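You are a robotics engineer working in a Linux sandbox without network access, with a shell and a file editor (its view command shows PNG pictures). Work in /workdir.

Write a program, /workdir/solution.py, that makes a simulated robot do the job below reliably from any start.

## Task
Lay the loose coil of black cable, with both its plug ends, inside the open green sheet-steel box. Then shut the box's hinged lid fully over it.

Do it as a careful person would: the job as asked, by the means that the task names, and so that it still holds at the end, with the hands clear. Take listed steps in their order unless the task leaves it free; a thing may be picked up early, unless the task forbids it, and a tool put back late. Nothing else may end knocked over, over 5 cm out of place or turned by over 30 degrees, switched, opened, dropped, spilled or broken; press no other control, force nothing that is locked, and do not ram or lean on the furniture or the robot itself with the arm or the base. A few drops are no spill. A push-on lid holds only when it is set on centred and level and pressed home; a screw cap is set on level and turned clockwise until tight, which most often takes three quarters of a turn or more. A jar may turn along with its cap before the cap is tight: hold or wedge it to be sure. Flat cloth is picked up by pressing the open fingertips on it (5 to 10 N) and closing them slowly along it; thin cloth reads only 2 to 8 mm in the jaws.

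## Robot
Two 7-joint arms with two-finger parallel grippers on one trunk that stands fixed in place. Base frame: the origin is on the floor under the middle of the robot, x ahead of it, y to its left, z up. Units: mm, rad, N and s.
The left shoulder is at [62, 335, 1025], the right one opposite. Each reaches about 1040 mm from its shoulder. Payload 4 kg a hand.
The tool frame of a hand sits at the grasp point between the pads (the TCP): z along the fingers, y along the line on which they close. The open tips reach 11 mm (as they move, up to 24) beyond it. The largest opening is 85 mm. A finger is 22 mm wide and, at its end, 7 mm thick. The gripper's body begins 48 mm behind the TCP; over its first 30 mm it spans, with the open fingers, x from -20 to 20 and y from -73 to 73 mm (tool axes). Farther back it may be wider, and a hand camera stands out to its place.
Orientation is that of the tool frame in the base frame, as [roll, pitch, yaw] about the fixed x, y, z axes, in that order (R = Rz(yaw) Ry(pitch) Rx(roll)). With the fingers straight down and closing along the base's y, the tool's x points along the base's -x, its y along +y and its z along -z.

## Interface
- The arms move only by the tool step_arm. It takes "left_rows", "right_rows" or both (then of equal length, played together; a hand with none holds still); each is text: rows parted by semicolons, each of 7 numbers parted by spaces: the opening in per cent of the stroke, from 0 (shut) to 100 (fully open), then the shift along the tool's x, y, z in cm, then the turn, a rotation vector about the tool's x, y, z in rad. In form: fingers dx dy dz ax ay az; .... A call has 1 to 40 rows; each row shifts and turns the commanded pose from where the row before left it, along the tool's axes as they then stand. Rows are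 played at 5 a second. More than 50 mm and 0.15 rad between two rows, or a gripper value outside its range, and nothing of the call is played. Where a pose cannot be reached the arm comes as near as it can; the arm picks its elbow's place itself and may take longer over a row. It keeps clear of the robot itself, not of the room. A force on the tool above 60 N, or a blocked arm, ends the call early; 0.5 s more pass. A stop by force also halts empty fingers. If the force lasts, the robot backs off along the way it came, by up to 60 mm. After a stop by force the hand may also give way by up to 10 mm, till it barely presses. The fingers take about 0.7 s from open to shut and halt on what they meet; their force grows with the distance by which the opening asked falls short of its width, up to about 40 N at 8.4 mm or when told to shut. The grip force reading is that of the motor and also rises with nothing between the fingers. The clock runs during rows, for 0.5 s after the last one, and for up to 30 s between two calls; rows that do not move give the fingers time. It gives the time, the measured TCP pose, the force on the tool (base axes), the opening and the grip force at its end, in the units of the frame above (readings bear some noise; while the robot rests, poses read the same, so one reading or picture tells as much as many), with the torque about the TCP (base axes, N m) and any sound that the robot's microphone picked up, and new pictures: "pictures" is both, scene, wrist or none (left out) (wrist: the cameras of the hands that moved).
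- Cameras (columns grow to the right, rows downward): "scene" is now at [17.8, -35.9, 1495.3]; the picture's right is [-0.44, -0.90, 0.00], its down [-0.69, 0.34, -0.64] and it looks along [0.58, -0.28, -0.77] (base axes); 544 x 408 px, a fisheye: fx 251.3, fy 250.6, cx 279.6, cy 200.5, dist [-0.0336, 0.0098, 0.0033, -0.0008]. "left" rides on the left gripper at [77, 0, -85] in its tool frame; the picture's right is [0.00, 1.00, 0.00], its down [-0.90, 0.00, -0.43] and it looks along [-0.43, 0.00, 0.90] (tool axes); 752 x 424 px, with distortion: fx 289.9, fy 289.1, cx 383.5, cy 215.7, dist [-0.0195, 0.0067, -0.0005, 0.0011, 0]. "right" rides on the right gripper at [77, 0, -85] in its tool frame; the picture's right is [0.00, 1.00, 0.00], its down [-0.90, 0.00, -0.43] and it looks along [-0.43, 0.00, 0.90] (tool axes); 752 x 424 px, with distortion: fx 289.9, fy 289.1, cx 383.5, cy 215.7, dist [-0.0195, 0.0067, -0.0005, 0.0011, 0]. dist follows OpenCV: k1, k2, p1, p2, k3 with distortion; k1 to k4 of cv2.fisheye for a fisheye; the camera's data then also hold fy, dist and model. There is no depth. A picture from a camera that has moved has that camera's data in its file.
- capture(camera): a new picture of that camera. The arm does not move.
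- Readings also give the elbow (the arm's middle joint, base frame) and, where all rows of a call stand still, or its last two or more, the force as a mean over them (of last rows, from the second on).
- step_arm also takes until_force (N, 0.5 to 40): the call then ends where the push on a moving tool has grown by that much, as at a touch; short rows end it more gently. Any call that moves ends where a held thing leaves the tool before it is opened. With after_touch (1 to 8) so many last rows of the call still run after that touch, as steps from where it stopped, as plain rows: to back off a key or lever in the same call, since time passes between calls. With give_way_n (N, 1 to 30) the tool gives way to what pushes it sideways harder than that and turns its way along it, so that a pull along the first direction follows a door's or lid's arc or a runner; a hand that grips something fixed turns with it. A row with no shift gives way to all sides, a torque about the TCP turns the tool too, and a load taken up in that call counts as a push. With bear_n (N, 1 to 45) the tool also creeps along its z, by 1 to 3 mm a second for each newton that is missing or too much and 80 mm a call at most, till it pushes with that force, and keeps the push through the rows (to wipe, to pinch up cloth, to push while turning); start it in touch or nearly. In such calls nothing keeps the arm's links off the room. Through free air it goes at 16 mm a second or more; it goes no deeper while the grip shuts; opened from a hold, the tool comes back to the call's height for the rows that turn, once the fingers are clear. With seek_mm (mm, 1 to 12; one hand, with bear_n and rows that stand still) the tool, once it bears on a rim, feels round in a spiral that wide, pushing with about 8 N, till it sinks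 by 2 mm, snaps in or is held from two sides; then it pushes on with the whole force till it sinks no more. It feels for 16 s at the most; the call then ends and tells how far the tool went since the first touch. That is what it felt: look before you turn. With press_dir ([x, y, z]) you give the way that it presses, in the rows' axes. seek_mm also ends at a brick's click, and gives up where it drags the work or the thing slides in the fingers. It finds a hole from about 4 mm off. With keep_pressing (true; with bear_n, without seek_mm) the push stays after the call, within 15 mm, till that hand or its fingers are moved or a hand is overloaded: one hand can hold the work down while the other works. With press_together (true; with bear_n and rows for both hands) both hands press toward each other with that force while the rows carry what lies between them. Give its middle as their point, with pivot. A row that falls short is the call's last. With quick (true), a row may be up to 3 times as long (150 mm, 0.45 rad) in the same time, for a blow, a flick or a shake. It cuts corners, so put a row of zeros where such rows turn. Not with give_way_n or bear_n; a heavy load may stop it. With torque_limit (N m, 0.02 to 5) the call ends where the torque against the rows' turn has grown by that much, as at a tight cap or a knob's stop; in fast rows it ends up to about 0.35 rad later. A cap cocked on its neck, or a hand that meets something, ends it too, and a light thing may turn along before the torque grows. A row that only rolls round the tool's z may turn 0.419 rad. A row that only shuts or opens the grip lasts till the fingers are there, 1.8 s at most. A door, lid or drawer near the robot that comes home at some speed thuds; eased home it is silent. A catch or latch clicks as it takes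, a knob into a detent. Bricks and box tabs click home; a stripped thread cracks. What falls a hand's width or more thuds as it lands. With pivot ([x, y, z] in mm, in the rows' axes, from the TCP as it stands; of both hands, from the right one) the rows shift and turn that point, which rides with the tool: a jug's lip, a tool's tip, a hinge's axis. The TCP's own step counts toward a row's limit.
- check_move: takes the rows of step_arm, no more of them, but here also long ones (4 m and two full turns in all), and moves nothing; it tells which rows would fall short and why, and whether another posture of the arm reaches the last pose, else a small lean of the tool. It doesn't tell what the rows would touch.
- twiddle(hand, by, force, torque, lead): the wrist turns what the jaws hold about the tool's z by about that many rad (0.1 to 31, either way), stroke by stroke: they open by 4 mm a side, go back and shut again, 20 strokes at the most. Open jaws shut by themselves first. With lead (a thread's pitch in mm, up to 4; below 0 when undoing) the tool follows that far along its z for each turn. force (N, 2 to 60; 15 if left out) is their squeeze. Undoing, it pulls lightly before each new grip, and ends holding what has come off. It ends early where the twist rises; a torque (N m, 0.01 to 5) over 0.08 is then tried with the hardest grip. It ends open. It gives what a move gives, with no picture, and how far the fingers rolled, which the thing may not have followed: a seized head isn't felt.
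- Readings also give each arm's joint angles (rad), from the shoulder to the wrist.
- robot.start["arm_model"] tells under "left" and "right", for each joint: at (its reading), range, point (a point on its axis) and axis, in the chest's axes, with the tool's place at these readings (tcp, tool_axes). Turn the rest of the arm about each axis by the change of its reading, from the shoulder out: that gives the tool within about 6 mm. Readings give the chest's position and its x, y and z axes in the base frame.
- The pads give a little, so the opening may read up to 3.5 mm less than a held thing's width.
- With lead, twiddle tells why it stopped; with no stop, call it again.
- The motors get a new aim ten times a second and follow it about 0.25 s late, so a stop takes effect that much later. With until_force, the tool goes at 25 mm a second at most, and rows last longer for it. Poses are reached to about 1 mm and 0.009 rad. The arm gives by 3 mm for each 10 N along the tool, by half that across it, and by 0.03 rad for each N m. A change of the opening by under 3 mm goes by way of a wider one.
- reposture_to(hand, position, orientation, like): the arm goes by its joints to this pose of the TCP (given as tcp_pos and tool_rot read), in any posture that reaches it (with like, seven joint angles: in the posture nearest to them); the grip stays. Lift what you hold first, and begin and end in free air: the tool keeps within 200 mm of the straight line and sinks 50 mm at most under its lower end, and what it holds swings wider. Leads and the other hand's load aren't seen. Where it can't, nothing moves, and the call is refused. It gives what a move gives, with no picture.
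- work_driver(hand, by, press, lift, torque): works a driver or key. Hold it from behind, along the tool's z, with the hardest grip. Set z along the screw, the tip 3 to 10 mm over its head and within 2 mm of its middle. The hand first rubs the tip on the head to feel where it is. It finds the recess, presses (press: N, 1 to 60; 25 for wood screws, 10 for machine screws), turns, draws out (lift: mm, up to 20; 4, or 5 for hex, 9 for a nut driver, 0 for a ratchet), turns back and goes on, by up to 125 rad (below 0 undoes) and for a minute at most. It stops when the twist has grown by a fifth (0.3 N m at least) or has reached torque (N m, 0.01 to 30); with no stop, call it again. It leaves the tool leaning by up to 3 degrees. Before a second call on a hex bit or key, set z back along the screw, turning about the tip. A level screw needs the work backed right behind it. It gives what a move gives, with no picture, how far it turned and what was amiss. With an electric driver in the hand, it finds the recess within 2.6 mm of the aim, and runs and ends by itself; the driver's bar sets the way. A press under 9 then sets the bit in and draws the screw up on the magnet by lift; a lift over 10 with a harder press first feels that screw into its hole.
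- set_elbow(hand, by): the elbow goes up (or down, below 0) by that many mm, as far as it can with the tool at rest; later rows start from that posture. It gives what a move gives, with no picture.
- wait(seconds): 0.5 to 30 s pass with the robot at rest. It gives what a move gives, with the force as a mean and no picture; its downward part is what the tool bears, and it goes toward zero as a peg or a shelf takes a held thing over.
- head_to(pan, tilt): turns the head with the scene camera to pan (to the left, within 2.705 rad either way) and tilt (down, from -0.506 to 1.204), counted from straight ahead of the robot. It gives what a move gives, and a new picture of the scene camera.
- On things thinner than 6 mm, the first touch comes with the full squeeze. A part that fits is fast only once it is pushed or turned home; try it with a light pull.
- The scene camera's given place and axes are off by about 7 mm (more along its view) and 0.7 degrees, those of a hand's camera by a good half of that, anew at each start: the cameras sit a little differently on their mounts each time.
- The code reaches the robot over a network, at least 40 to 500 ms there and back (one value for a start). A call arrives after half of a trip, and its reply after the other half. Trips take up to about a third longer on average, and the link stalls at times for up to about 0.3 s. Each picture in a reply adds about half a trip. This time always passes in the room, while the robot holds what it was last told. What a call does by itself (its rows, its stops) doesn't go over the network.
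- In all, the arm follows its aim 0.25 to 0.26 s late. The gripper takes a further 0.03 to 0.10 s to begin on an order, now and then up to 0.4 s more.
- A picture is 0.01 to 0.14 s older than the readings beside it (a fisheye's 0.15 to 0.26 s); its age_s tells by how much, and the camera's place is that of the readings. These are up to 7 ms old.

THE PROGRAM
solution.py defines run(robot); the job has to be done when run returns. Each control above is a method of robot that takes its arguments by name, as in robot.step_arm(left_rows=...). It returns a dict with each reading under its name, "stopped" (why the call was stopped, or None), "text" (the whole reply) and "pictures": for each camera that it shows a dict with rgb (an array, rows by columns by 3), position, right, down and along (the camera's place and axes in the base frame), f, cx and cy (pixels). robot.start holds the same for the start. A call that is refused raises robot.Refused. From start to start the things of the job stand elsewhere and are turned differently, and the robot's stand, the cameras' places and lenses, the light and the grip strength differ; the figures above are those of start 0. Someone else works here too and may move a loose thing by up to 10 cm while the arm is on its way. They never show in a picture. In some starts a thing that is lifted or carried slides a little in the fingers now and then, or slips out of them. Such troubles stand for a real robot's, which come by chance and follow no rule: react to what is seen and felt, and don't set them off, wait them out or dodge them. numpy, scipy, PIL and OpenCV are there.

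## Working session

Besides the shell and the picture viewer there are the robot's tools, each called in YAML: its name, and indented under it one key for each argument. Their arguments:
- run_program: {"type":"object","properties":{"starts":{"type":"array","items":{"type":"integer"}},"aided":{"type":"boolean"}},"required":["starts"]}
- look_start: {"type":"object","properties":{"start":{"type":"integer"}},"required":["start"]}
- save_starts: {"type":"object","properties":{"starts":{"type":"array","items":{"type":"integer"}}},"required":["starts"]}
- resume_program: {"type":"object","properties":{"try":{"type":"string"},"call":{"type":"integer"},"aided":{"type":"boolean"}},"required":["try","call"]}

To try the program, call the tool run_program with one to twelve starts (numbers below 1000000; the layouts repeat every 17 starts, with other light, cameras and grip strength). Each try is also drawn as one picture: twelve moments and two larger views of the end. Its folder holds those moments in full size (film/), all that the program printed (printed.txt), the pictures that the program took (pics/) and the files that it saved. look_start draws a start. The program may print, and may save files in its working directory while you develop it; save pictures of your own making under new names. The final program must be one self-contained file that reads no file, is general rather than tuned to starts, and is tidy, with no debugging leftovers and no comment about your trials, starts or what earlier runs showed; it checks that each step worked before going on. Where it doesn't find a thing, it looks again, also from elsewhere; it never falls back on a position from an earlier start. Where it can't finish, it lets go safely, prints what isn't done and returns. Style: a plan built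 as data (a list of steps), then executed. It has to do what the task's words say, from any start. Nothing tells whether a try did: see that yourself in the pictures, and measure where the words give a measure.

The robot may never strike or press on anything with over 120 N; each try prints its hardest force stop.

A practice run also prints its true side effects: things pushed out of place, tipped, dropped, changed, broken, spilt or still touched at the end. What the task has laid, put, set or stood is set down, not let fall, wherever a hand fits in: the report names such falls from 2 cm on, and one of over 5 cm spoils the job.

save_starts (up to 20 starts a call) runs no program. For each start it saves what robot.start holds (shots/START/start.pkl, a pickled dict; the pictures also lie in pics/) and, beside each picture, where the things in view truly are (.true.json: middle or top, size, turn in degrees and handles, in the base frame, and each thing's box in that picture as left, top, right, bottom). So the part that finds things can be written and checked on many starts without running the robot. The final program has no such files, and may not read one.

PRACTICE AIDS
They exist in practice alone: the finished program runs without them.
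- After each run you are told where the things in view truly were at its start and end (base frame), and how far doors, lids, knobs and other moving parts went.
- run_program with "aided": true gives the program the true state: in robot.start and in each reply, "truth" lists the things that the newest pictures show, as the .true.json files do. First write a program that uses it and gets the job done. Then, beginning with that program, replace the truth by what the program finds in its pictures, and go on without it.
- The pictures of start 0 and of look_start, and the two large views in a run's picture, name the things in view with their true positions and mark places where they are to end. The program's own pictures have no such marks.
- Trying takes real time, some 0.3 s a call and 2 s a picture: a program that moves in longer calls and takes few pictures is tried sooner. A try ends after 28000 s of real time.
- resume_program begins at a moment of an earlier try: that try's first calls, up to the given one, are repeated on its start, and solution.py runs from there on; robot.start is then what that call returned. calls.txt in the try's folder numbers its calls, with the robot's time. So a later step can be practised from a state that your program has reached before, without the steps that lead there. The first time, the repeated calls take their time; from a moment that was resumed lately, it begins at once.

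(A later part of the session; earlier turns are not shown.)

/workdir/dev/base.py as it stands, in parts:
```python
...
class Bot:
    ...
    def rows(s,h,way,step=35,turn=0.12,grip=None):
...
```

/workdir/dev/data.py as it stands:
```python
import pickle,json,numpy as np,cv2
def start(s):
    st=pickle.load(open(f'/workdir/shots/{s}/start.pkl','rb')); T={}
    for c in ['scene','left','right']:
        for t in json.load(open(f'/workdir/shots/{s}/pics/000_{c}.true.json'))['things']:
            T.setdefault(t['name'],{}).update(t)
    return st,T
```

View /tmp/a.png

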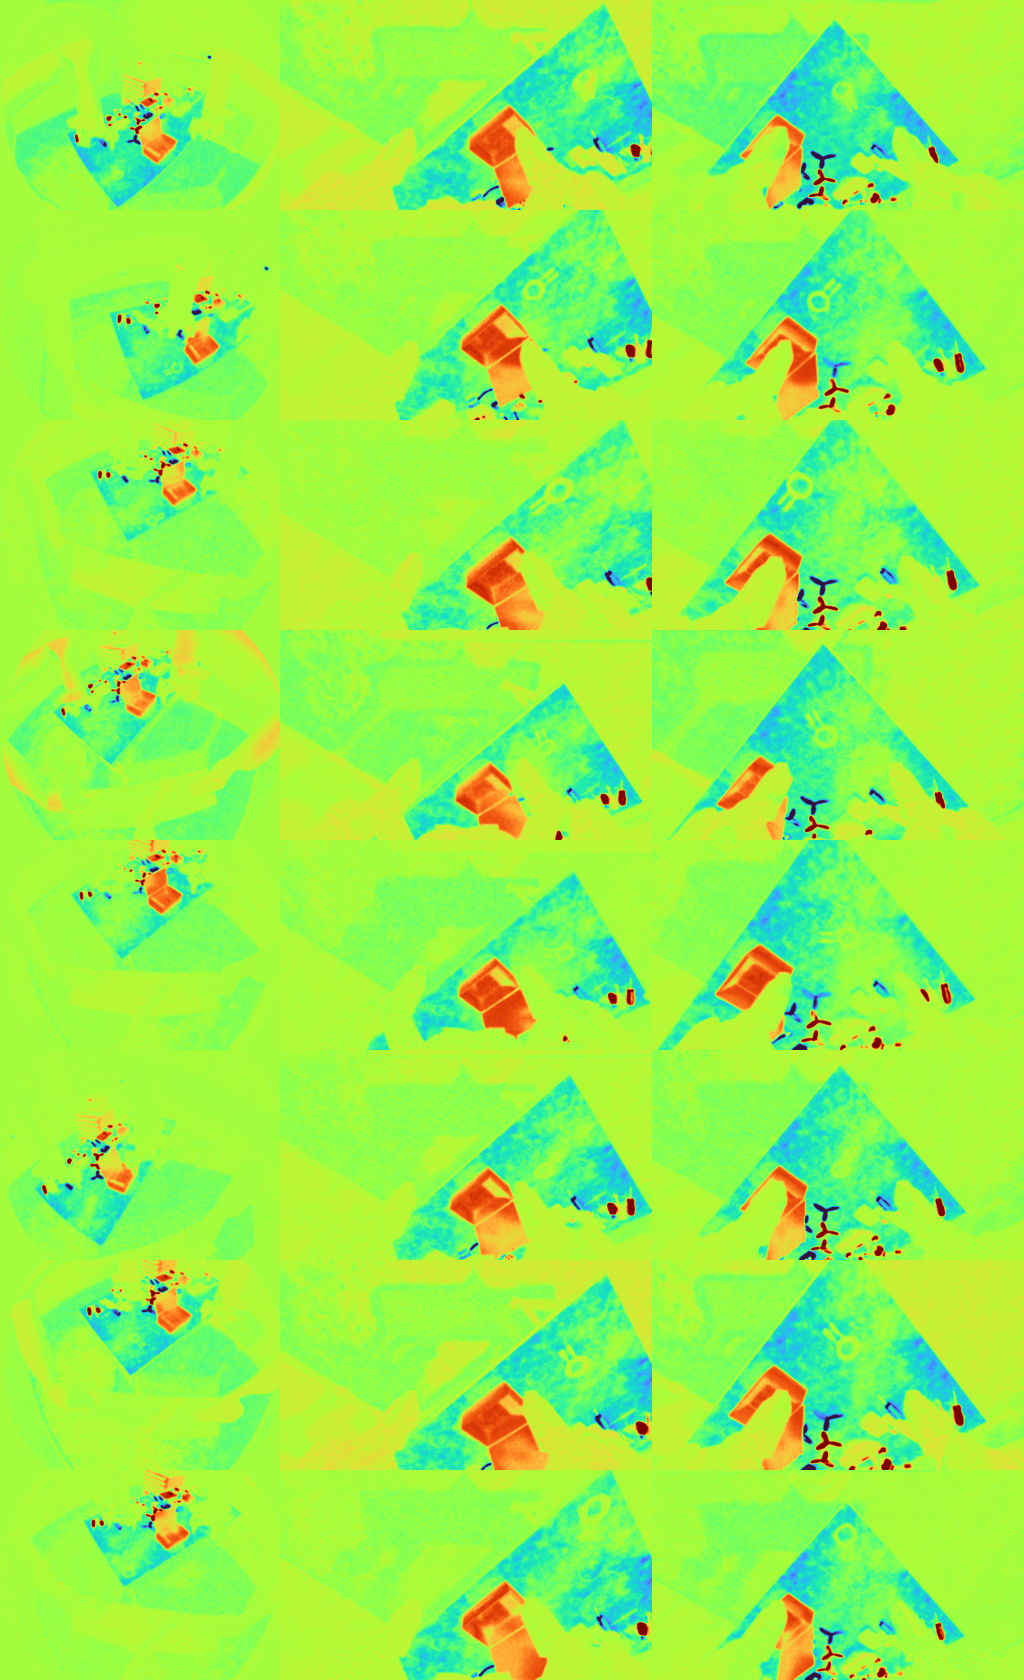

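```bash
mkdir -p /workdir/src; cd /workdir; cat > src/10_head.py <<'E'
"""Lay the coiled cable in the green steel box, then shut the box's lid.

Units are mm, rad and N. A pose is a 4 x 4 matrix in the base frame.
Box frame: origin under its middle, x along it, y toward the hinge, z up.
Lid frame: origin on the hinge, the box's axes when shut.
Cable frame: origin in the middle of the coil, x toward the plugs, z across the coil.
"""
from collections import Counter, namedtuple
from itertools import product

import cv2
import numpy as np
from scipy.ndimage import map_coordinates
from scipy.optimize import least_squares, minimize
from scipy.spatial.transform import Rotation

X, Y, Z = np.eye(3)

# The box and its lid.
HALF_LENGTH, HALF_WIDTH, HEIGHT, WALL = 105.0, 70.0, 75.0, 3.0
HINGE = np.array([0.0, 72.0, 76.0])
LID_OPEN = np.radians(105)
LID_DEPTH = 142.0
HANDLE = np.array([40.0, -117.0, 29.0])  # an end of the handle's bar, in the lid frame

# The cable.
COIL_RADIUS, BUNDLE_RADIUS = 27.5, 7.0
PLUG_START, PLUG_END, PLUG_SIDE = 53.0, 88.0, 12.0

# The hands.
STROKE = 85.0
PINCH_OPENING = 42.0
HANDLE_OPENING = 50.0
TIP_REACH = 24.5  # of nearly shut fingers, beyond the TCP
CAMERA_PLACE = np.array([77.0, 0.0, -85.0])


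class Setback(Exception):
    """A step did not work."""


# ---------------------------------------------------------------- geometry

def unit(v):
    return v / (np.linalg.norm(v, axis=-1, keepdims=True) + 1e-9)


def pose(position=(0, 0, 0), turn=(0, 0, 0)):
    """The pose with this position and rotation vector."""
    result = np.eye(4)
    result[:3, :3] = cv2.Rodrigues(np.asarray(turn, float))[0]
    result[:3, 3] = position
    return result


def aimed(position, z, x_near):
    """The pose with this z axis whose x axis is nearest to x_near."""
    z = unit(np.asarray(z, float))
    x = unit(x_near - z * (x_near @ z))
    result = pose(position)
    result[:3, :3] = np.column_stack([x, np.cross(z, x), z])
    return result


def inverse(frame):
    return np.linalg.inv(frame)


def apply(frame, points):
    return np.asarray(points, float) @ frame[:3, :3].T + frame[:3, 3]


def shifted(frame, by):
    return pose(by) @ frame


def turned(frame, turn, about):
    """The frame, turned by a rotation vector of the base frame about a point."""
    return pose(about, turn) @ shifted(frame, -about)


def turn_between(a, b):
    """The rotation vector from a to b, in a's axes."""
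    return Rotation.from_matrix(a[:3, :3].T @ b[:3, :3]).as_rotvec()


def distance(a, b):
    return np.linalg.norm(a[:3, 3] - b[:3, 3])


def heading(frame):
    return np.arctan2(frame[1, 0], frame[0, 0])


def tilt(frame):
    return np.arccos(min(1.0, abs(frame[2, 2])))


def wrapped(angle):
    return (angle + np.pi) % (2 * np.pi) - np.pi


def track(poses, step, turn_step):
    """Closely spaced poses on the straight lines through the given ones, less the first."""
    result = []
    for a, b in zip(poses, poses[1:]):
        turn = turn_between(a, b)
        count = int(np.ceil(max(distance(a, b) / step, np.linalg.norm(turn) / turn_step, 1)))
        for share in np.arange(1, count + 1) / count:
            result.append(shifted(a @ pose(turn=turn * share), (b[:3, 3] - a[:3, 3]) * share))
    return result


def line(a, b, step):
    a, b = np.asarray(a, float), np.asarray(b, float)
    return np.linspace(a, b, int(np.linalg.norm(b - a) / step) + 2)


def sheet(corner, side_a, side_b, step):
    return (line(corner, np.add(corner, side_a), step)[:, None]
            + line((0, 0, 0), side_b, step)).reshape(-1, 3)


def gap_to_blocks(points, blocks):
    """The least distance from the points to blocks given as (low corner, high corner)."""
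    outside = np.maximum(blocks[:, None, 0] - points, points - blocks[:, None, 1])
    return np.sqrt((np.maximum(outside, 0) ** 2).sum(-1).min())


# ---------------------------------------------------------------- the shapes of things

def hand_blocks(opening):
    """Blocks in the tool frame that hold the fingers, their links, the wrist and the camera."""
    half = opening / 2
    return np.array([[(-11, -half - 9, 8), (11, half + 9, TIP_REACH)],
                     [(-12, -half - 16, -14), (12, half + 16, 8)],
                     [(-20, -half - 32, -48), (20, half + 32, -14)],
                     [(-20, -64 - half / 5, -78), (20, 64 + half / 5, -48)],
                     [(-42, -70, -115), (42, 70, -78)],
                     [(-48, -48, -350), (48, 48, -115)],
                     [(40, -60, -125), (98, 60, -74)]], float)


CABLE_BLOCKS = np.array([[(-35, -19, -7), (PLUG_END, 19, 7)],
                         [(-19, -36, -7), (19, 36, 7)],
                         [(-29, -29, -7), (29, 29, 7)]], float)
CABLE_OUTLINE = np.array(
    [(35 * np.cos(a), 35 * np.sin(a), 0) for a in np.radians(np.arange(0, 360, 20))]
    + [(PLUG_END, -19, 0), (PLUG_END, 19, 0)])


class Box:
    """Where the box stands and how far its lid is open."""

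    def __init__(self, x, y, z, yaw, angle=LID_OPEN):
        self.values = np.array([x, y, z, yaw, angle], float)
        self.frame = pose((x, y, z), Z * yaw)
        self.bench, self.angle = z, angle
        self._surface = None

    def at(self, x, y, z):
        return apply(self.frame, (x, y, z))

    def lid(self, angle=None):
        return self.frame @ pose(HINGE, -X * (self.angle if angle is None else angle))

    def surface(self):
        """Points all over the walls, the lid and the handle."""
        if self._surface is None:
            a, b, up = HALF_LENGTH - WALL / 2, HALF_WIDTH - WALL / 2, Z * HEIGHT
            walls = [sheet((-a, s * b, 0), 2 * a * X, up, 9) for s in (-1, 1)]
            walls += [sheet((s * a, -b, 0), 2 * b * Y, up, 9) for s in (-1, 1)]
            lid = [sheet((-HALF_LENGTH, 0, 0), 2 * HALF_LENGTH * X, -LID_DEPTH * Y, 9),
                   line(HANDLE * (-1, 1, 1), HANDLE, 9)]
            self._surface = np.vstack([apply(self.frame, np.vstack(walls)),
                                       apply(self.lid(), np.vstack(lid))])
        return self._surface

    def gap(self, poses, blocks):
        """How near blocks that ride with these poses come to the box."""
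        return min(gap_to_blocks(apply(inverse(p), self.surface()), blocks) for p in poses)

    def room(self, cable):
        """How far the whole cable is inside the walls; below 0 where part of it is outside."""
        outline = apply(inverse(self.frame) @ cable, CABLE_OUTLINE)
        return np.min((HALF_LENGTH - WALL, HALF_WIDTH - WALL) - np.abs(outline[:, :2]))

    def holds(self, cable):
        top = apply(cable, CABLE_OUTLINE)[:, 2].max() + BUNDLE_RADIUS
        return self.room(cable) > -8 and top < self.bench + HEIGHT - 3


E
cat > src/30_arm.py <<'E'
# ---------------------------------------------------------------- the arms

class Arm:
    """One arm: its kinematics, its latest readings and its moves."""

    JOINT_MARGIN = 0.15
    STRETCH = 728.0  # from the shoulder to the wrist, with the elbow still a little bent

    def __init__(self, rig, name):
        self.rig, self.name = rig, name
        start = rig.robot.start
        model = start["arm_model"][name]
        chest = pose(start["chest position"])
        chest[:3, :3] = np.transpose(start["chest axes"])
        self.model_angles = np.array(model["at"])
        self.low, self.high = np.transpose(model["range"])
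        self.points = apply(chest, model["point"])
        self.axes = unit(np.array(model["axis"]) @ chest[:3, :3].T)
        tool_x, _, tool_z = np.array(model["tool_axes"])
        self.model_tool = chest @ aimed(model["tcp"], tool_z, tool_x)
        self.shoulder = self.points[1]
        self.wrist = apply(inverse(self.model_tool), self.points[5])
        self.opening = STROKE

    def reading(self, what):
        return np.array(self.rig.readings[f"{self.name}_{what}"], float)

    @property
    def tool(self):
        turn = Rotation.from_euler("xyz", self.reading("tool_rot")).as_rotvec()
        return pose(self.reading("tcp_pos"), turn)

    @property
    def angles(self):
        return self.reading("joint angles")

    @property
    def width(self):
        return float(self.reading("width"))

    def forward(self, angles):
        """The tool's pose and each joint's point and axis at these joint angles."""
        frame, points, axes = np.eye(4), [], []
        for point, axis, turn in zip(self.points, self.axes, angles - self.model_angles):
            points.append(apply(frame, point))
            axes.append(frame[:3, :3] @ axis)
            joint = pose(point, axis * turn)
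            joint[:3, 3] -= joint[:3, :3] @ point
            frame = frame @ joint
        return frame @ self.model_tool, np.array(points), np.array(axes)

    def stretch(self, tool):
        return np.linalg.norm(apply(tool, self.wrist) - self.shoulder)

    def solve(self, goal, angles):
        """Joint angles near the given ones that reach the goal, or None."""
        if self.stretch(goal) > self.STRETCH:
            return None
        for _ in range(40):
            tool, points, axes = self.forward(angles)
            error = np.r_[(goal[:3, 3] - tool[:3, 3]) / 300, tool[:3, :3] @ turn_between(tool, goal)]
            if np.abs(error).max() < 2e-3:
                return angles
            jacobian = np.vstack([np.cross(axes, tool[:3, 3] - points).T / 300, axes.T])
            step = jacobian.T @ np.linalg.solve(jacobian @ jacobian.T + 1e-3 * np.eye(6), error)
            angles = angles + step * min(1, 0.5 / np.abs(step).max())
        return None

    def within_range(self, angles):
        return angles is not None and bool(np.all(
            np.minimum(angles - self.low, self.high - angles) > self.JOINT_MARGIN))

    def posture(self, goal):
        """Joint angles with the elbow up that reach the goal, or None."""
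        reach = apply(goal, self.wrist) - self.shoulder
        bearing = np.arctan2(reach[1], reach[0])
        outward = np.cos(bearing) * X + np.sin(bearing) * Y
        bend = 2 * np.arccos(min(0.98, np.linalg.norm(reach) / 735))
        lift = np.arccos(unit(reach)[2]) - 0.42 * bend
        flex = np.arctan2(goal[:3, 2] @ outward, goal[2, 2]) % (2 * np.pi) - lift - bend
        seed = np.array([bearing * self.axes[0, 2], lift, 0, bend, 0, flex, 0])
        tool, _, axes = self.forward(seed)
        seed[6] = np.arctan2(np.cross(tool[:3, 0], goal[:3, 0]) @ axes[6], tool[:3, 0] @ goal[:3, 0])
        angles = self.solve(goal, seed)
        return angles if self.within_range(angles) else None

    def follows(self, angles, poses):
        """The joint angles after going through these poses, or None if the arm can't."""
        for goal in track([self.forward(angles)[0], *poses], 60, 0.3):
            angles = self.solve(goal, angles)
            if not self.within_range(angles):
                return None
        return angles

    def play(self, rows, **options):
        """Play rows, in as many calls as they take; tells why they were stopped, if they were."""
        for first in range(0, len(rows), 40):
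            text = ";".join(" ".join(f"{v:.5f}" for v in (100 * self.opening / STROKE, *row))
                            for row in rows[first:first + 40])
            reply = self.rig.call("step_arm", **{f"{self.name}_rows": text}, **options)
            if reply["stopped"]:
                return reply["stopped"]
        return None

    def run_through(self, poses, step, turn_step, **options):
        way = [self.tool, *track([self.tool, *poses], step, turn_step)]
        return self.play([(*apply(inverse(a), b[:3, 3]) / 10, *turn_between(a, b))
                          for a, b in zip(way, way[1:])], **options)

    def move(self, *poses, step=30, turn_step=0.12):
        """Go through the poses on straight lines, and check the arrival."""
        stopped = self.run_through(poses, step, turn_step)
        if stopped:
            raise Setback(f"the {self.name} hand was {stopped}")
        if distance(self.tool, poses[-1]) > 10 or np.linalg.norm(turn_between(self.tool, poses[-1])) > 0.1:
            raise Setback(f"the {self.name} hand fell short of its goal")

    def feel(self, *poses, force, step=4):
        """Go slowly through the poses till the hand meets something; tells whether it did."""
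        stopped = self.run_through(poses, step, 0.05, until_force=force)
        if stopped and "as much as was asked" not in stopped:
            raise Setback(f"the {self.name} hand was {stopped}")
        return bool(stopped)

    def grip(self, opening):
        self.opening = opening
        self.play([np.zeros(6)] * 4)

    def raised(self, tool, height):
        """A pose in free air over the given one, drawn in toward the shoulder as reach needs."""
        tool = shifted(tool, Z * max(0, height - tool[2, 3]))
        inward = unit((self.shoulder - apply(tool, self.wrist)) * (1, 1, 0))
        for _ in range(40):
            if self.stretch(tool) < 670:
                break
            tool = shifted(tool, 10 * inward)
        return tool

    def swing(self, goal, angles):
        """Go by the joints to a pose in free air."""
        orientation = Rotation.from_matrix(goal[:3, :3]).as_euler("xyz")
        reply = self.rig.call("reposture_to", hand=self.name, position=goal[:3, 3].tolist(),
                              orientation=orientation.tolist(), like=angles.tolist())
        if reply["stopped"] or distance(self.tool, goal) > 15:
            raise Setback(f"the {self.name} arm did not reach its new posture")


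E
cat > src/40_plan.py <<'E'
# ---------------------------------------------------------------- planning

CARRY_HEIGHT = 25.0  # of the cable over the bench
RIM_CLEARANCE = 22.0  # of the cable over the box's rim
HOVER = 75.0  # of the open fingers over the coil, for a close look
SAFE_GAP = 7.0

Transfer = namedtuple("Transfer", "arm around side lean hover")
Route = namedtuple("Route", "to_box over goal inside")


def pinch(cable, around, side, lean=np.zeros(3)):
    """The tool pose that pinches the coil's bundle, one finger inside the coil and one outside."""
    spoke = cable @ pose(turn=Z * around)
    middle = apply(spoke, COIL_RADIUS * X)
    tangent = spoke[:3, 1]
    down = -Z + lean if tilt(cable) < 0.3 else -Z + tangent * tangent[2] * 0.5 + lean
    closing = unit(np.cross(down, tangent))
    tool = aimed(middle, down, side * np.cross(closing, down))
    return tool @ pose(Z * (BUNDLE_RADIUS - 1 - TIP_REACH))


def leans(arm, point):
    """Upright first, then ever more leaning away from the shoulder, which adds reach."""
    outward = unit((point - arm.shoulder) * (1, 1, 0))
    return [outward * np.tan(np.radians(degrees)) for degrees in (0, 7, 14)]


def places_in_box(arm, box, hold):
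    """Poses of the cable on the box's floor that the hand can give it, the best first.

    hold is the tool's pose in the cable's frame.
    """
    facing_front = heading(box.frame) - np.pi / 2 - heading(hold)
    for lean, twist, shift in product(leans(arm, box.at(0, 0, 0)), (0, 0.25, -0.25, 0.5, -0.5), (0, -14, 14)):
        cable = pose(box.at(0, 0, WALL + BUNDLE_RADIUS), Z * (facing_front + twist))
        outline = apply(inverse(box.frame) @ cable, CABLE_OUTLINE)[:, :2]
        offset = (shift, 0) - (outline.min(0) + outline.max(0)) / 2
        cable = shifted(cable, box.frame[:3, :2] @ offset)
        if box.room(cable) < 14:
            continue
        cable = turned(cable, np.cross(-Z, lean), cable[:3, 3])
        tool = cable @ hold
        if (arm.stretch(shifted(tool, Z * (HEIGHT + RIM_CLEARANCE))) < arm.STRETCH
                and box.gap([tool, shifted(tool, 40 * Z)], hand_blocks(PINCH_OPENING)) > SAFE_GAP):
            yield cable


def sweep(start, end, long_way):
    """Poses from start to end that turn about the vertical, the short or the long way round."""
    turn = wrapped(heading(end) - heading(start))
    if long_way:
        turn -= np.sign(turn) * 2 * np.pi
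    count = int(abs(turn) / 0.4) + 1
    return [shifted(turned(start, Z * turn * share, start[:3, 3]), (end[:3, 3] - start[:3, 3]) * share)
            for share in np.arange(1, count) / count] + [end]


def at_height(cable, height):
    """The cable's pose, moved up or down till its lowest point is at this height."""
    return shifted(cable, Z * (height + BUNDLE_RADIUS - apply(cable, CABLE_OUTLINE)[:, 2].min()))


def near_end(box):
    """Which end of the box, along its x, faces the robot."""
    return -1.0 if box.frame[:2, 0] @ box.frame[:2, 3] > 0 else 1.0


def routes_into_box(arm, box, cable, hold):
    """Ways for the cable into the box: low over the bench, then up and over the near end."""
    end, low, high = near_end(box), box.bench + CARRY_HEIGHT, box.bench + HEIGHT + RIM_CLEARANCE
    for goal in places_in_box(arm, box, hold):
        above = at_height(goal, high)
        if box.room(cable) > -8:
            lifted = at_height(cable, low + 10)
            yield Route([lifted], sweep(lifted, at_height(goal, low + 10), False), goal, True)
            continue
        along = apply(inverse(box.frame) @ goal, CABLE_OUTLINE)[:, 0] * end
        brink = shifted(above, box.frame[:3, 0] * end * (HALF_LENGTH + 12 - along.min()))
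        for height, run_up, long_way in product((low, high), (25, 90), (False, True)):
            lifted = at_height(cable, height)
            before = at_height(shifted(brink, box.frame[:3, 0] * end * run_up), height)
            yield Route([lifted, *sweep(lifted, before, long_way), brink], [above], goal, True)


def routes_to_bench(arm, box, cable, hold):
    """Ways for the cable to the bench in front of the box's near end, where either hand reaches it."""
    low, high = box.bench + CARRY_HEIGHT, box.bench + HEIGHT + RIM_CLEARANCE
    for height, turn in product((low, high), (0, 0.7, -0.7, 1.5, -1.5)):
        lifted = at_height(cable, max(height, apply(cable, CABLE_OUTLINE)[:, 2].min() + 15))
        above = turned(lifted, Z * turn, lifted[:3, 3])
        above[:2, 3] = box.at(near_end(box) * (HALF_LENGTH + 150), 20, 0)[:2]
        yield Route([lifted], sweep(lifted, above, False), at_height(above, box.bench), False)


def workable(arm, angles, box, cable, hold, routes):
    """The first of the routes that the arm can follow with hand and cable clear of the box."""
    for route in routes(arm, box, cable, hold):
        way = track([*route.to_box, *route.over, route.goal], 20, 0.2)
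        tools = [p @ hold for p in way]
        if (max(arm.stretch(p) for p in tools) < arm.STRETCH
                and box.gap(way, CABLE_BLOCKS) > min(SAFE_GAP, box.gap([cable], CABLE_BLOCKS) - 2)
                and box.gap(tools, hand_blocks(2 * BUNDLE_RADIUS)) > SAFE_GAP / 2
                and arm.follows(angles, [p @ hold for p in (*route.to_box, *route.over, route.goal)]) is not None):
            return route
    return None


def plan_transfer(arms, box, cable):
    """The hand and the pinch that take the cable into the box or, failing that, to a better spot."""
    arounds = np.radians([180, 155, 205, 130, 230, 105, 255, 80, 280])
    best = None
    for routes, leaning in ((routes_into_box, 0), (routes_to_bench, 0), (routes_into_box, 1),
                            (routes_to_bench, 1), (routes_to_bench, 2)):
        for around in arounds:
            for arm, side in product(arms, (1, -1)):
                lean = leans(arm, cable[:3, 3])[leaning]
                tool = pinch(cable, around, side, lean)
                hover = shifted(tool, HOVER * Z)
                if box.gap(track([hover, tool], 20, 1), hand_blocks(PINCH_OPENING)) < SAFE_GAP:
                    continue
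                angles = arm.posture(hover)
                route = angles is not None and workable(arm, angles, box, cable, inverse(cable) @ tool, routes)
                if route:
                    way = [cable, *route.to_box, *route.over]
                    cost = sum(np.linalg.norm(turn_between(a, b)) for a, b in zip(way, way[1:]))
                    cost += 30 * tilt(route.goal)
                    if best is None or cost < best[0]:
                        best = cost, Transfer(arm, around, side, lean, hover)
            if best:
                return best[1]
    raise Setback("neither hand can get at the cable")


def handle_grip(box, end, angle, back=0.0):
    """The tool pose that holds the handle at one end, coming along the hinge and a little downward."""
    along = -end * X * np.cos(0.35) - Z * np.sin(0.35)
    point = (HANDLE - 6 * X) * (end, 1, 1)
    return box.lid(angle) @ aimed(point - back * along, along, Z)


def plan_lid(arms, box):
    """The hand, and the end of the handle, with which the lid can be led all the way down."""
    for end, arm in product((near_end(box), -near_end(box)), arms):
        angles = arm.posture(handle_grip(box, end, box.angle, 170))
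        arc = [handle_grip(box, end, angle) for angle in np.linspace(box.angle, 0, 12)]
        if angles is not None and arm.follows(angles, arc + [handle_grip(box, end, 0, 150)]) is not None:
            return arm, end
    raise Setback("neither hand can lead the lid down")


E
cat > /tmp/t.py <<'E'
import sys,time; sys.path.insert(0,'/workdir/dev')
from data import *
exec(''.join(open(f'/workdir/src/{f}').read() for f in ['10_head.py','30_arm.py','40_plan.py']))
np.set_printoptions(precision=2,suppress=True,linewidth=170)
class O: pass
for s in range(17):
    st,T=start(s); rig=O(); rig.robot=O(); rig.robot.start=st; rig.readings=st
    arms=[Arm(rig,'right'),Arm(rig,'left')]
    t=T['steel battery box']; box=Box(*t['top'][:2],780,np.radians(t['yaw']))
    t=T['coiled cable']; cable=pose(t['centre'],Z*np.radians(t['yaw']))@pose(-21.3*X)
    t0=time.time(); p=plan_transfer(arms,box,cable); t1=time.time()
    q=p.arm.posture(p.hover); hold=inverse(cable)@pinch(cable,p.around,p.side,p.lean)
    r=workable(p.arm,q,box,cable,hold,routes_into_box)
    a,e=plan_lid(arms,box)
    print(s,p.arm.name,np.degrees(p.around),p.side,p.lean,q,'%.1fs'%(t1-t0), r and (len(r.to_box),(inverse(box.frame)@r.goal@hold)[:3,3],round(tilt(r.goal),2),round(r.to_box[0][2,3])),a.name,e,a.posture(handle_grip(box,e,box.angle,170)))
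E
python3 /tmp/t.py
```

```text
0 right 180.0 -1 [ 0.  0. -0.] [ 0.76  0.99 -0.    0.8   0.    1.36 -1.55] 0.3s (6, array([39.03,  7.35, 30.69]), np.float64(0.12), 812) left -1.0 [ 0.19  1.18  0.51  1.64  0.94 -1.88 -2.38]Traceback (most recent call last):
  File "/tmp/t.py", line 14, in <module>
    a,e=plan_lid(arms,box)
        ~~~~~~~~^^^^^^^^^^
  File "<string>", line 488, in plan_lid
Setback: neither hand can lead the lid down
```

```bash
cd /workdir; python3 - <<'E'
import re
p='src/30_arm.py'; s=open(p).read()
a=s.index('    def solve(self'); b=s.index('    def follows(self')
s=s[:a]+'''    def solve(self, goal, angles):
        """Joint angles near the given ones that reach the goal, or None.

        The freedom of the elbow is used to keep the joints off their ends.
        """
        if self.stretch(goal) > self.STRETCH:
            return None
        for round_ in range(40):
            tool, points, axes = self.forward(angles)
            error = np.r_[(goal[:3, 3] - tool[:3, 3]) / 300, tool[:3, :3] @ turn_between(tool, goal)]
            if round_ and np.abs(error).max() < 2e-3:
                return angles if np.min(self.slack(angles)) > self.JOINT_MARGIN else None
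            jacobian = np.vstack([np.cross(axes, tool[:3, 3] - points).T / 300, axes.T])
            ease = np.maximum(0, 0.6 - self.slack(angles)) * np.sign(self.low + self.high - 2 * angles)
            ease *= 0.5 * (round_ < 4)
            step = ease + jacobian.T @ np.linalg.solve(jacobian @ jacobian.T + 1e-3 * np.eye(6),
                                                       error - jacobian @ ease)
            angles = angles + step * min(1, 0.5 / (np.abs(step).max() + 1e-9))
        return None

    def slack(self, angles):
        return np.minimum(angles - self.low, self.high - angles)

    def posture(self, goal):
        """Joint angles with the elbow up that reach the goal, or None."""
        reach = apply(goal, self.wrist) - self.shoulder
        bend = 2 * np.arccos(min(0.98, np.linalg.norm(reach) / 735))
        seed = np.array([np.arctan2(reach[1], reach[0]) * self.axes[0, 2],
                         np.arccos(unit(reach)[2]) - 0.42 * bend, 0, bend, 0, 0, 0])
        for joint, column in ((4, 2), (5, 2), (6, 0)):
            tool, _, axes = self.forward(seed)
            have = np.cross(axes[5], axes[4]) if joint == 4 else tool[:3, column]
            want = goal[:3, column] - axes[joint] * (axes[joint] @ goal[:3, column])
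            seed[joint] = np.arctan2(np.cross(have, want) @ axes[joint], have @ want)
            if joint == 4:
                seed[joint] = wrapped(2 * seed[joint]) / 2
        return self.solve(goal, seed)

'''+s[b:]
s=s.replace("            if not self.within_range(angles):\n","            if angles is None:\n")
open(p,'w').write(s)
p='src/10_head.py'; s=open(p).read()
a=s.index('    return np.array([[(-11, -half - 9'); b=s.index('CABLE_BLOCKS')
s=s[:a]+'''    spans = [(11, half + 8, 6, TIP_REACH), (12, half + 17, -14, 6), (20, half + 32, -30, -14),
             (20, 50 + 0.55 * half, -52, -30), (20, 63 + half / 4, -78, -52),
             (42, 70, -115, -78), (48, 48, -350, -115)]
    camera = [(40, -60, -125), (98, 60, -74)]
    return np.array([[(-x, -y, back), (x, y, front)] for x, y, back, front in spans] + [camera], float)


'''+s[b:]
open(p,'w').write(s)
p='src/40_plan.py'; s=open(p).read()
a=s.index('    for lean, twist, shift in'); b=s.index('def sweep')
s=s[:a]+'''    for lean, twist in product(leans(arm, box.at(0, 0, 0)), (0, 0.25, -0.25, 0.5, -0.5)):
        flat = pose(box.at(0, 0, WALL + BUNDLE_RADIUS), Z * (facing_front + twist))
        outline = apply(inverse(box.frame) @ flat, CABLE_OUTLINE)[:, :2]
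        options = []
        for shift in np.arange(-30, 31, 6):
            cable = shifted(flat, box.frame[:3, :2] @ ((shift, 0) - (outline.min(0) + outline.max(0)) / 2))
            cable = turned(cable, np.cross(-Z, lean), cable[:3, 3])
            tool = cable @ hold
            if box.room(cable) > 12 and arm.stretch(shifted(tool, Z * (HEIGHT + RIM_CLEARANCE))) < arm.STRETCH:
                gap = box.gap([tool, shifted(tool, 40 * Z)], hand_blocks(RELEASE_OPENING))
                options.append((min(gap, box.room(cable) - 6), cable))
        margin, cable = max(options, key=lambda option: option[0], default=(0, None))
        if margin > SAFE_GAP:
            yield cable


'''+s[b:]
open(p,'w').write(s)
p='src/10_head.py'; s=open(p).read()
s=s.replace("HANDLE_OPENING","RELEASE_OPENING = 32.0\nHANDLE_OPENING"); open(p,'w').write(s)
E
python3 /tmp/t.py
```

```text
0 right 180.0 -1 [ 0.  0. -0.] [ 0.76  0.99 -0.    0.8   0.    1.36 -1.55] 1.0s (6, array([30. , -0. , 28.5]), np.float64(0.0), 812) left -1.0 [-0.13  1.12 -0.01  1.63  1.24 -1.53 -2.19]Traceback (most recent call last):
  File "/tmp/t.py", line 14, in <module>
    a,e=plan_lid(arms,box)
        ~~~~~~~~^^^^^^^^^^
  File "<string>", line 495, in plan_lid
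Setback: neither hand can lead the lid down
```

```bash
cd /workdir; cat > /tmp/t2.py <<'E'
exec(open('/tmp/t.py').read().split('for s in')[0])
st,T=start(1); rig=O(); rig.robot=O(); rig.robot.start=st; rig.readings=st
arm=Arm(rig,'left')
for c in [(658,-120),(622,-85),(622,-156),(728,-120),(693,-85)]:
    box=Box(*c,780,np.radians(-45)); print(c)
    for back in (170,130):
        q=arm.posture(handle_grip(box,-1,box.angle,back)); print(back,q, arm.stretch(handle_grip(box,-1,box.angle,back)))
    if q is None: continue
    for a,b in [(105,0),(80,0),(55,0),(30,0),(0,0),(0,80),(0,150)]:
        g=handle_grip(box,-1,np.radians(a),b); q=arm.follows(q,[g]); print('   ',a,b,q,round(arm.stretch(g)))
        if q is None: break
E
python3 /tmp/t2.py
```

```text
(658, -120)
170 [-0.22  1.09 -0.02  1.74  1.33 -1.57 -2.12] 478.14761076490987
130 [-0.14  1.09 -0.01  1.7   1.25 -1.54 -2.15] 488.43684247428774
    105 0 [ 0.04  1.13 -0.11  1.49  1.1  -1.32 -2.23] 541
    80 0 [ 0.17  0.97 -0.02  1.64  1.06 -1.21 -1.86] 506
    55 0 [ 0.34  0.85  0.07  1.78  0.93 -1.07 -1.44] 470
    30 0 [ 0.58  0.81  0.19  1.89  0.66 -0.97 -0.95] 440
    0 0 [ 0.9   0.91  0.38  1.96  0.26 -0.98 -0.39] 423
    0 80 [ 0.9   0.8   0.4   2.21  0.29 -1.11 -0.34] 347
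    0 150 None 283
(622, -85)
170 [-0.34  1.08 -0.05  1.83  1.43 -1.58 -2.05] 452.4282447244044
130 [-0.23  1.07 -0.02  1.81  1.33 -1.58 -2.07] 459.2195544661689
    105 0 [-0.06  1.09 -0.15  1.64  1.16 -1.36 -2.13] 503
    80 0 [ 0.07  0.92 -0.07  1.79  1.1  -1.25 -1.76] 465
    55 0 [ 0.24  0.8   0.    1.93  0.94 -1.11 -1.32] 425
    30 0 [ 0.48  0.76  0.1   2.05  0.65 -1.03 -0.82] 392
    0 0 [ 0.81  0.87  0.27  2.12  0.23 -1.09 -0.25] 373
    0 80 [ 0.79  0.76  0.28  2.37  0.27 -1.23 -0.21] 297
    0 150 None 233
(622, -156)
170 [-0.17  1.07 -0.04  1.88  1.27 -1.57 -1.99] 437.79046541997883
130 [-0.07  1.07 -0.01  1.84  1.18 -1.56 -2.03] 450.50517811946867
    105 0 [ 0.11  1.1  -0.12  1.61  1.01 -1.33 -2.12] 512
    80 0 [ 0.25  0.93 -0.03  1.74  0.95 -1.2  -1.77] 479
    55 0 [ 0.44  0.82  0.07  1.85  0.8  -1.06 -1.36] 449
    30 0 [ 0.7   0.8   0.2   1.94  0.53 -0.96 -0.9 ] 427
    0 0 [ 1.05  0.92  0.41  1.97  0.13 -0.95 -0.38] 419
    0 80 [ 1.07  0.8   0.43  2.23  0.14 -1.08 -0.34] 343
    0 150 None 277
(728, -120)
170 [-0.19  1.16 -0.01  1.47  1.3  -1.52 -2.31] 545.457189981006
130 [-0.11  1.17 -0.    1.43  1.24 -1.48 -2.34] 556.6660971797403
    105 0 [ 0.06  1.23 -0.06  1.18  1.13 -1.26 -2.44] 610
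    80 0 [ 0.17  1.06  0.03  1.35  1.13 -1.16 -2.07] 575
    55 0 [ 0.33  0.94  0.12  1.52  1.03 -1.02 -1.63] 537
    30 0 [ 0.53  0.89  0.22  1.66  0.8  -0.9  -1.13] 503
    0 0 [ 0.83  0.97  0.43  1.76  0.4  -0.89 -0.53] 480
    0 80 [ 0.83  0.85  0.45  2.02  0.43 -1.02 -0.47] 406
    0 150 [ 0.8   0.74  0.48  2.22  0.47 -1.12 -0.42] 343
(693, -85)
170 [-0.27  1.13 -0.02  1.58  1.38 -1.56 -2.24] 519.165665297353
130 [-0.19  1.13 -0.01  1.55  1.3  -1.53 -2.26] 527.4152628671476
    105 0 [-0.02  1.17 -0.09  1.36  1.18 -1.32 -2.34] 573
    80 0 [ 0.09  1.   -0.01  1.52  1.15 -1.21 -1.96] 535
    55 0 [ 0.25  0.88  0.07  1.68  1.04 -1.07 -1.52] 494
    30 0 [ 0.46  0.83  0.16  1.82  0.79 -0.97 -1.01] 458
    0 0 [ 0.76  0.92  0.35  1.92  0.38 -0.99 -0.4 ] 432
    0 80 [ 0.74  0.8   0.37  2.17  0.42 -1.12 -0.34] 358
    0 150 [ 0.69  0.69  0.39  2.37  0.49 -1.22 -0.29] 296
```

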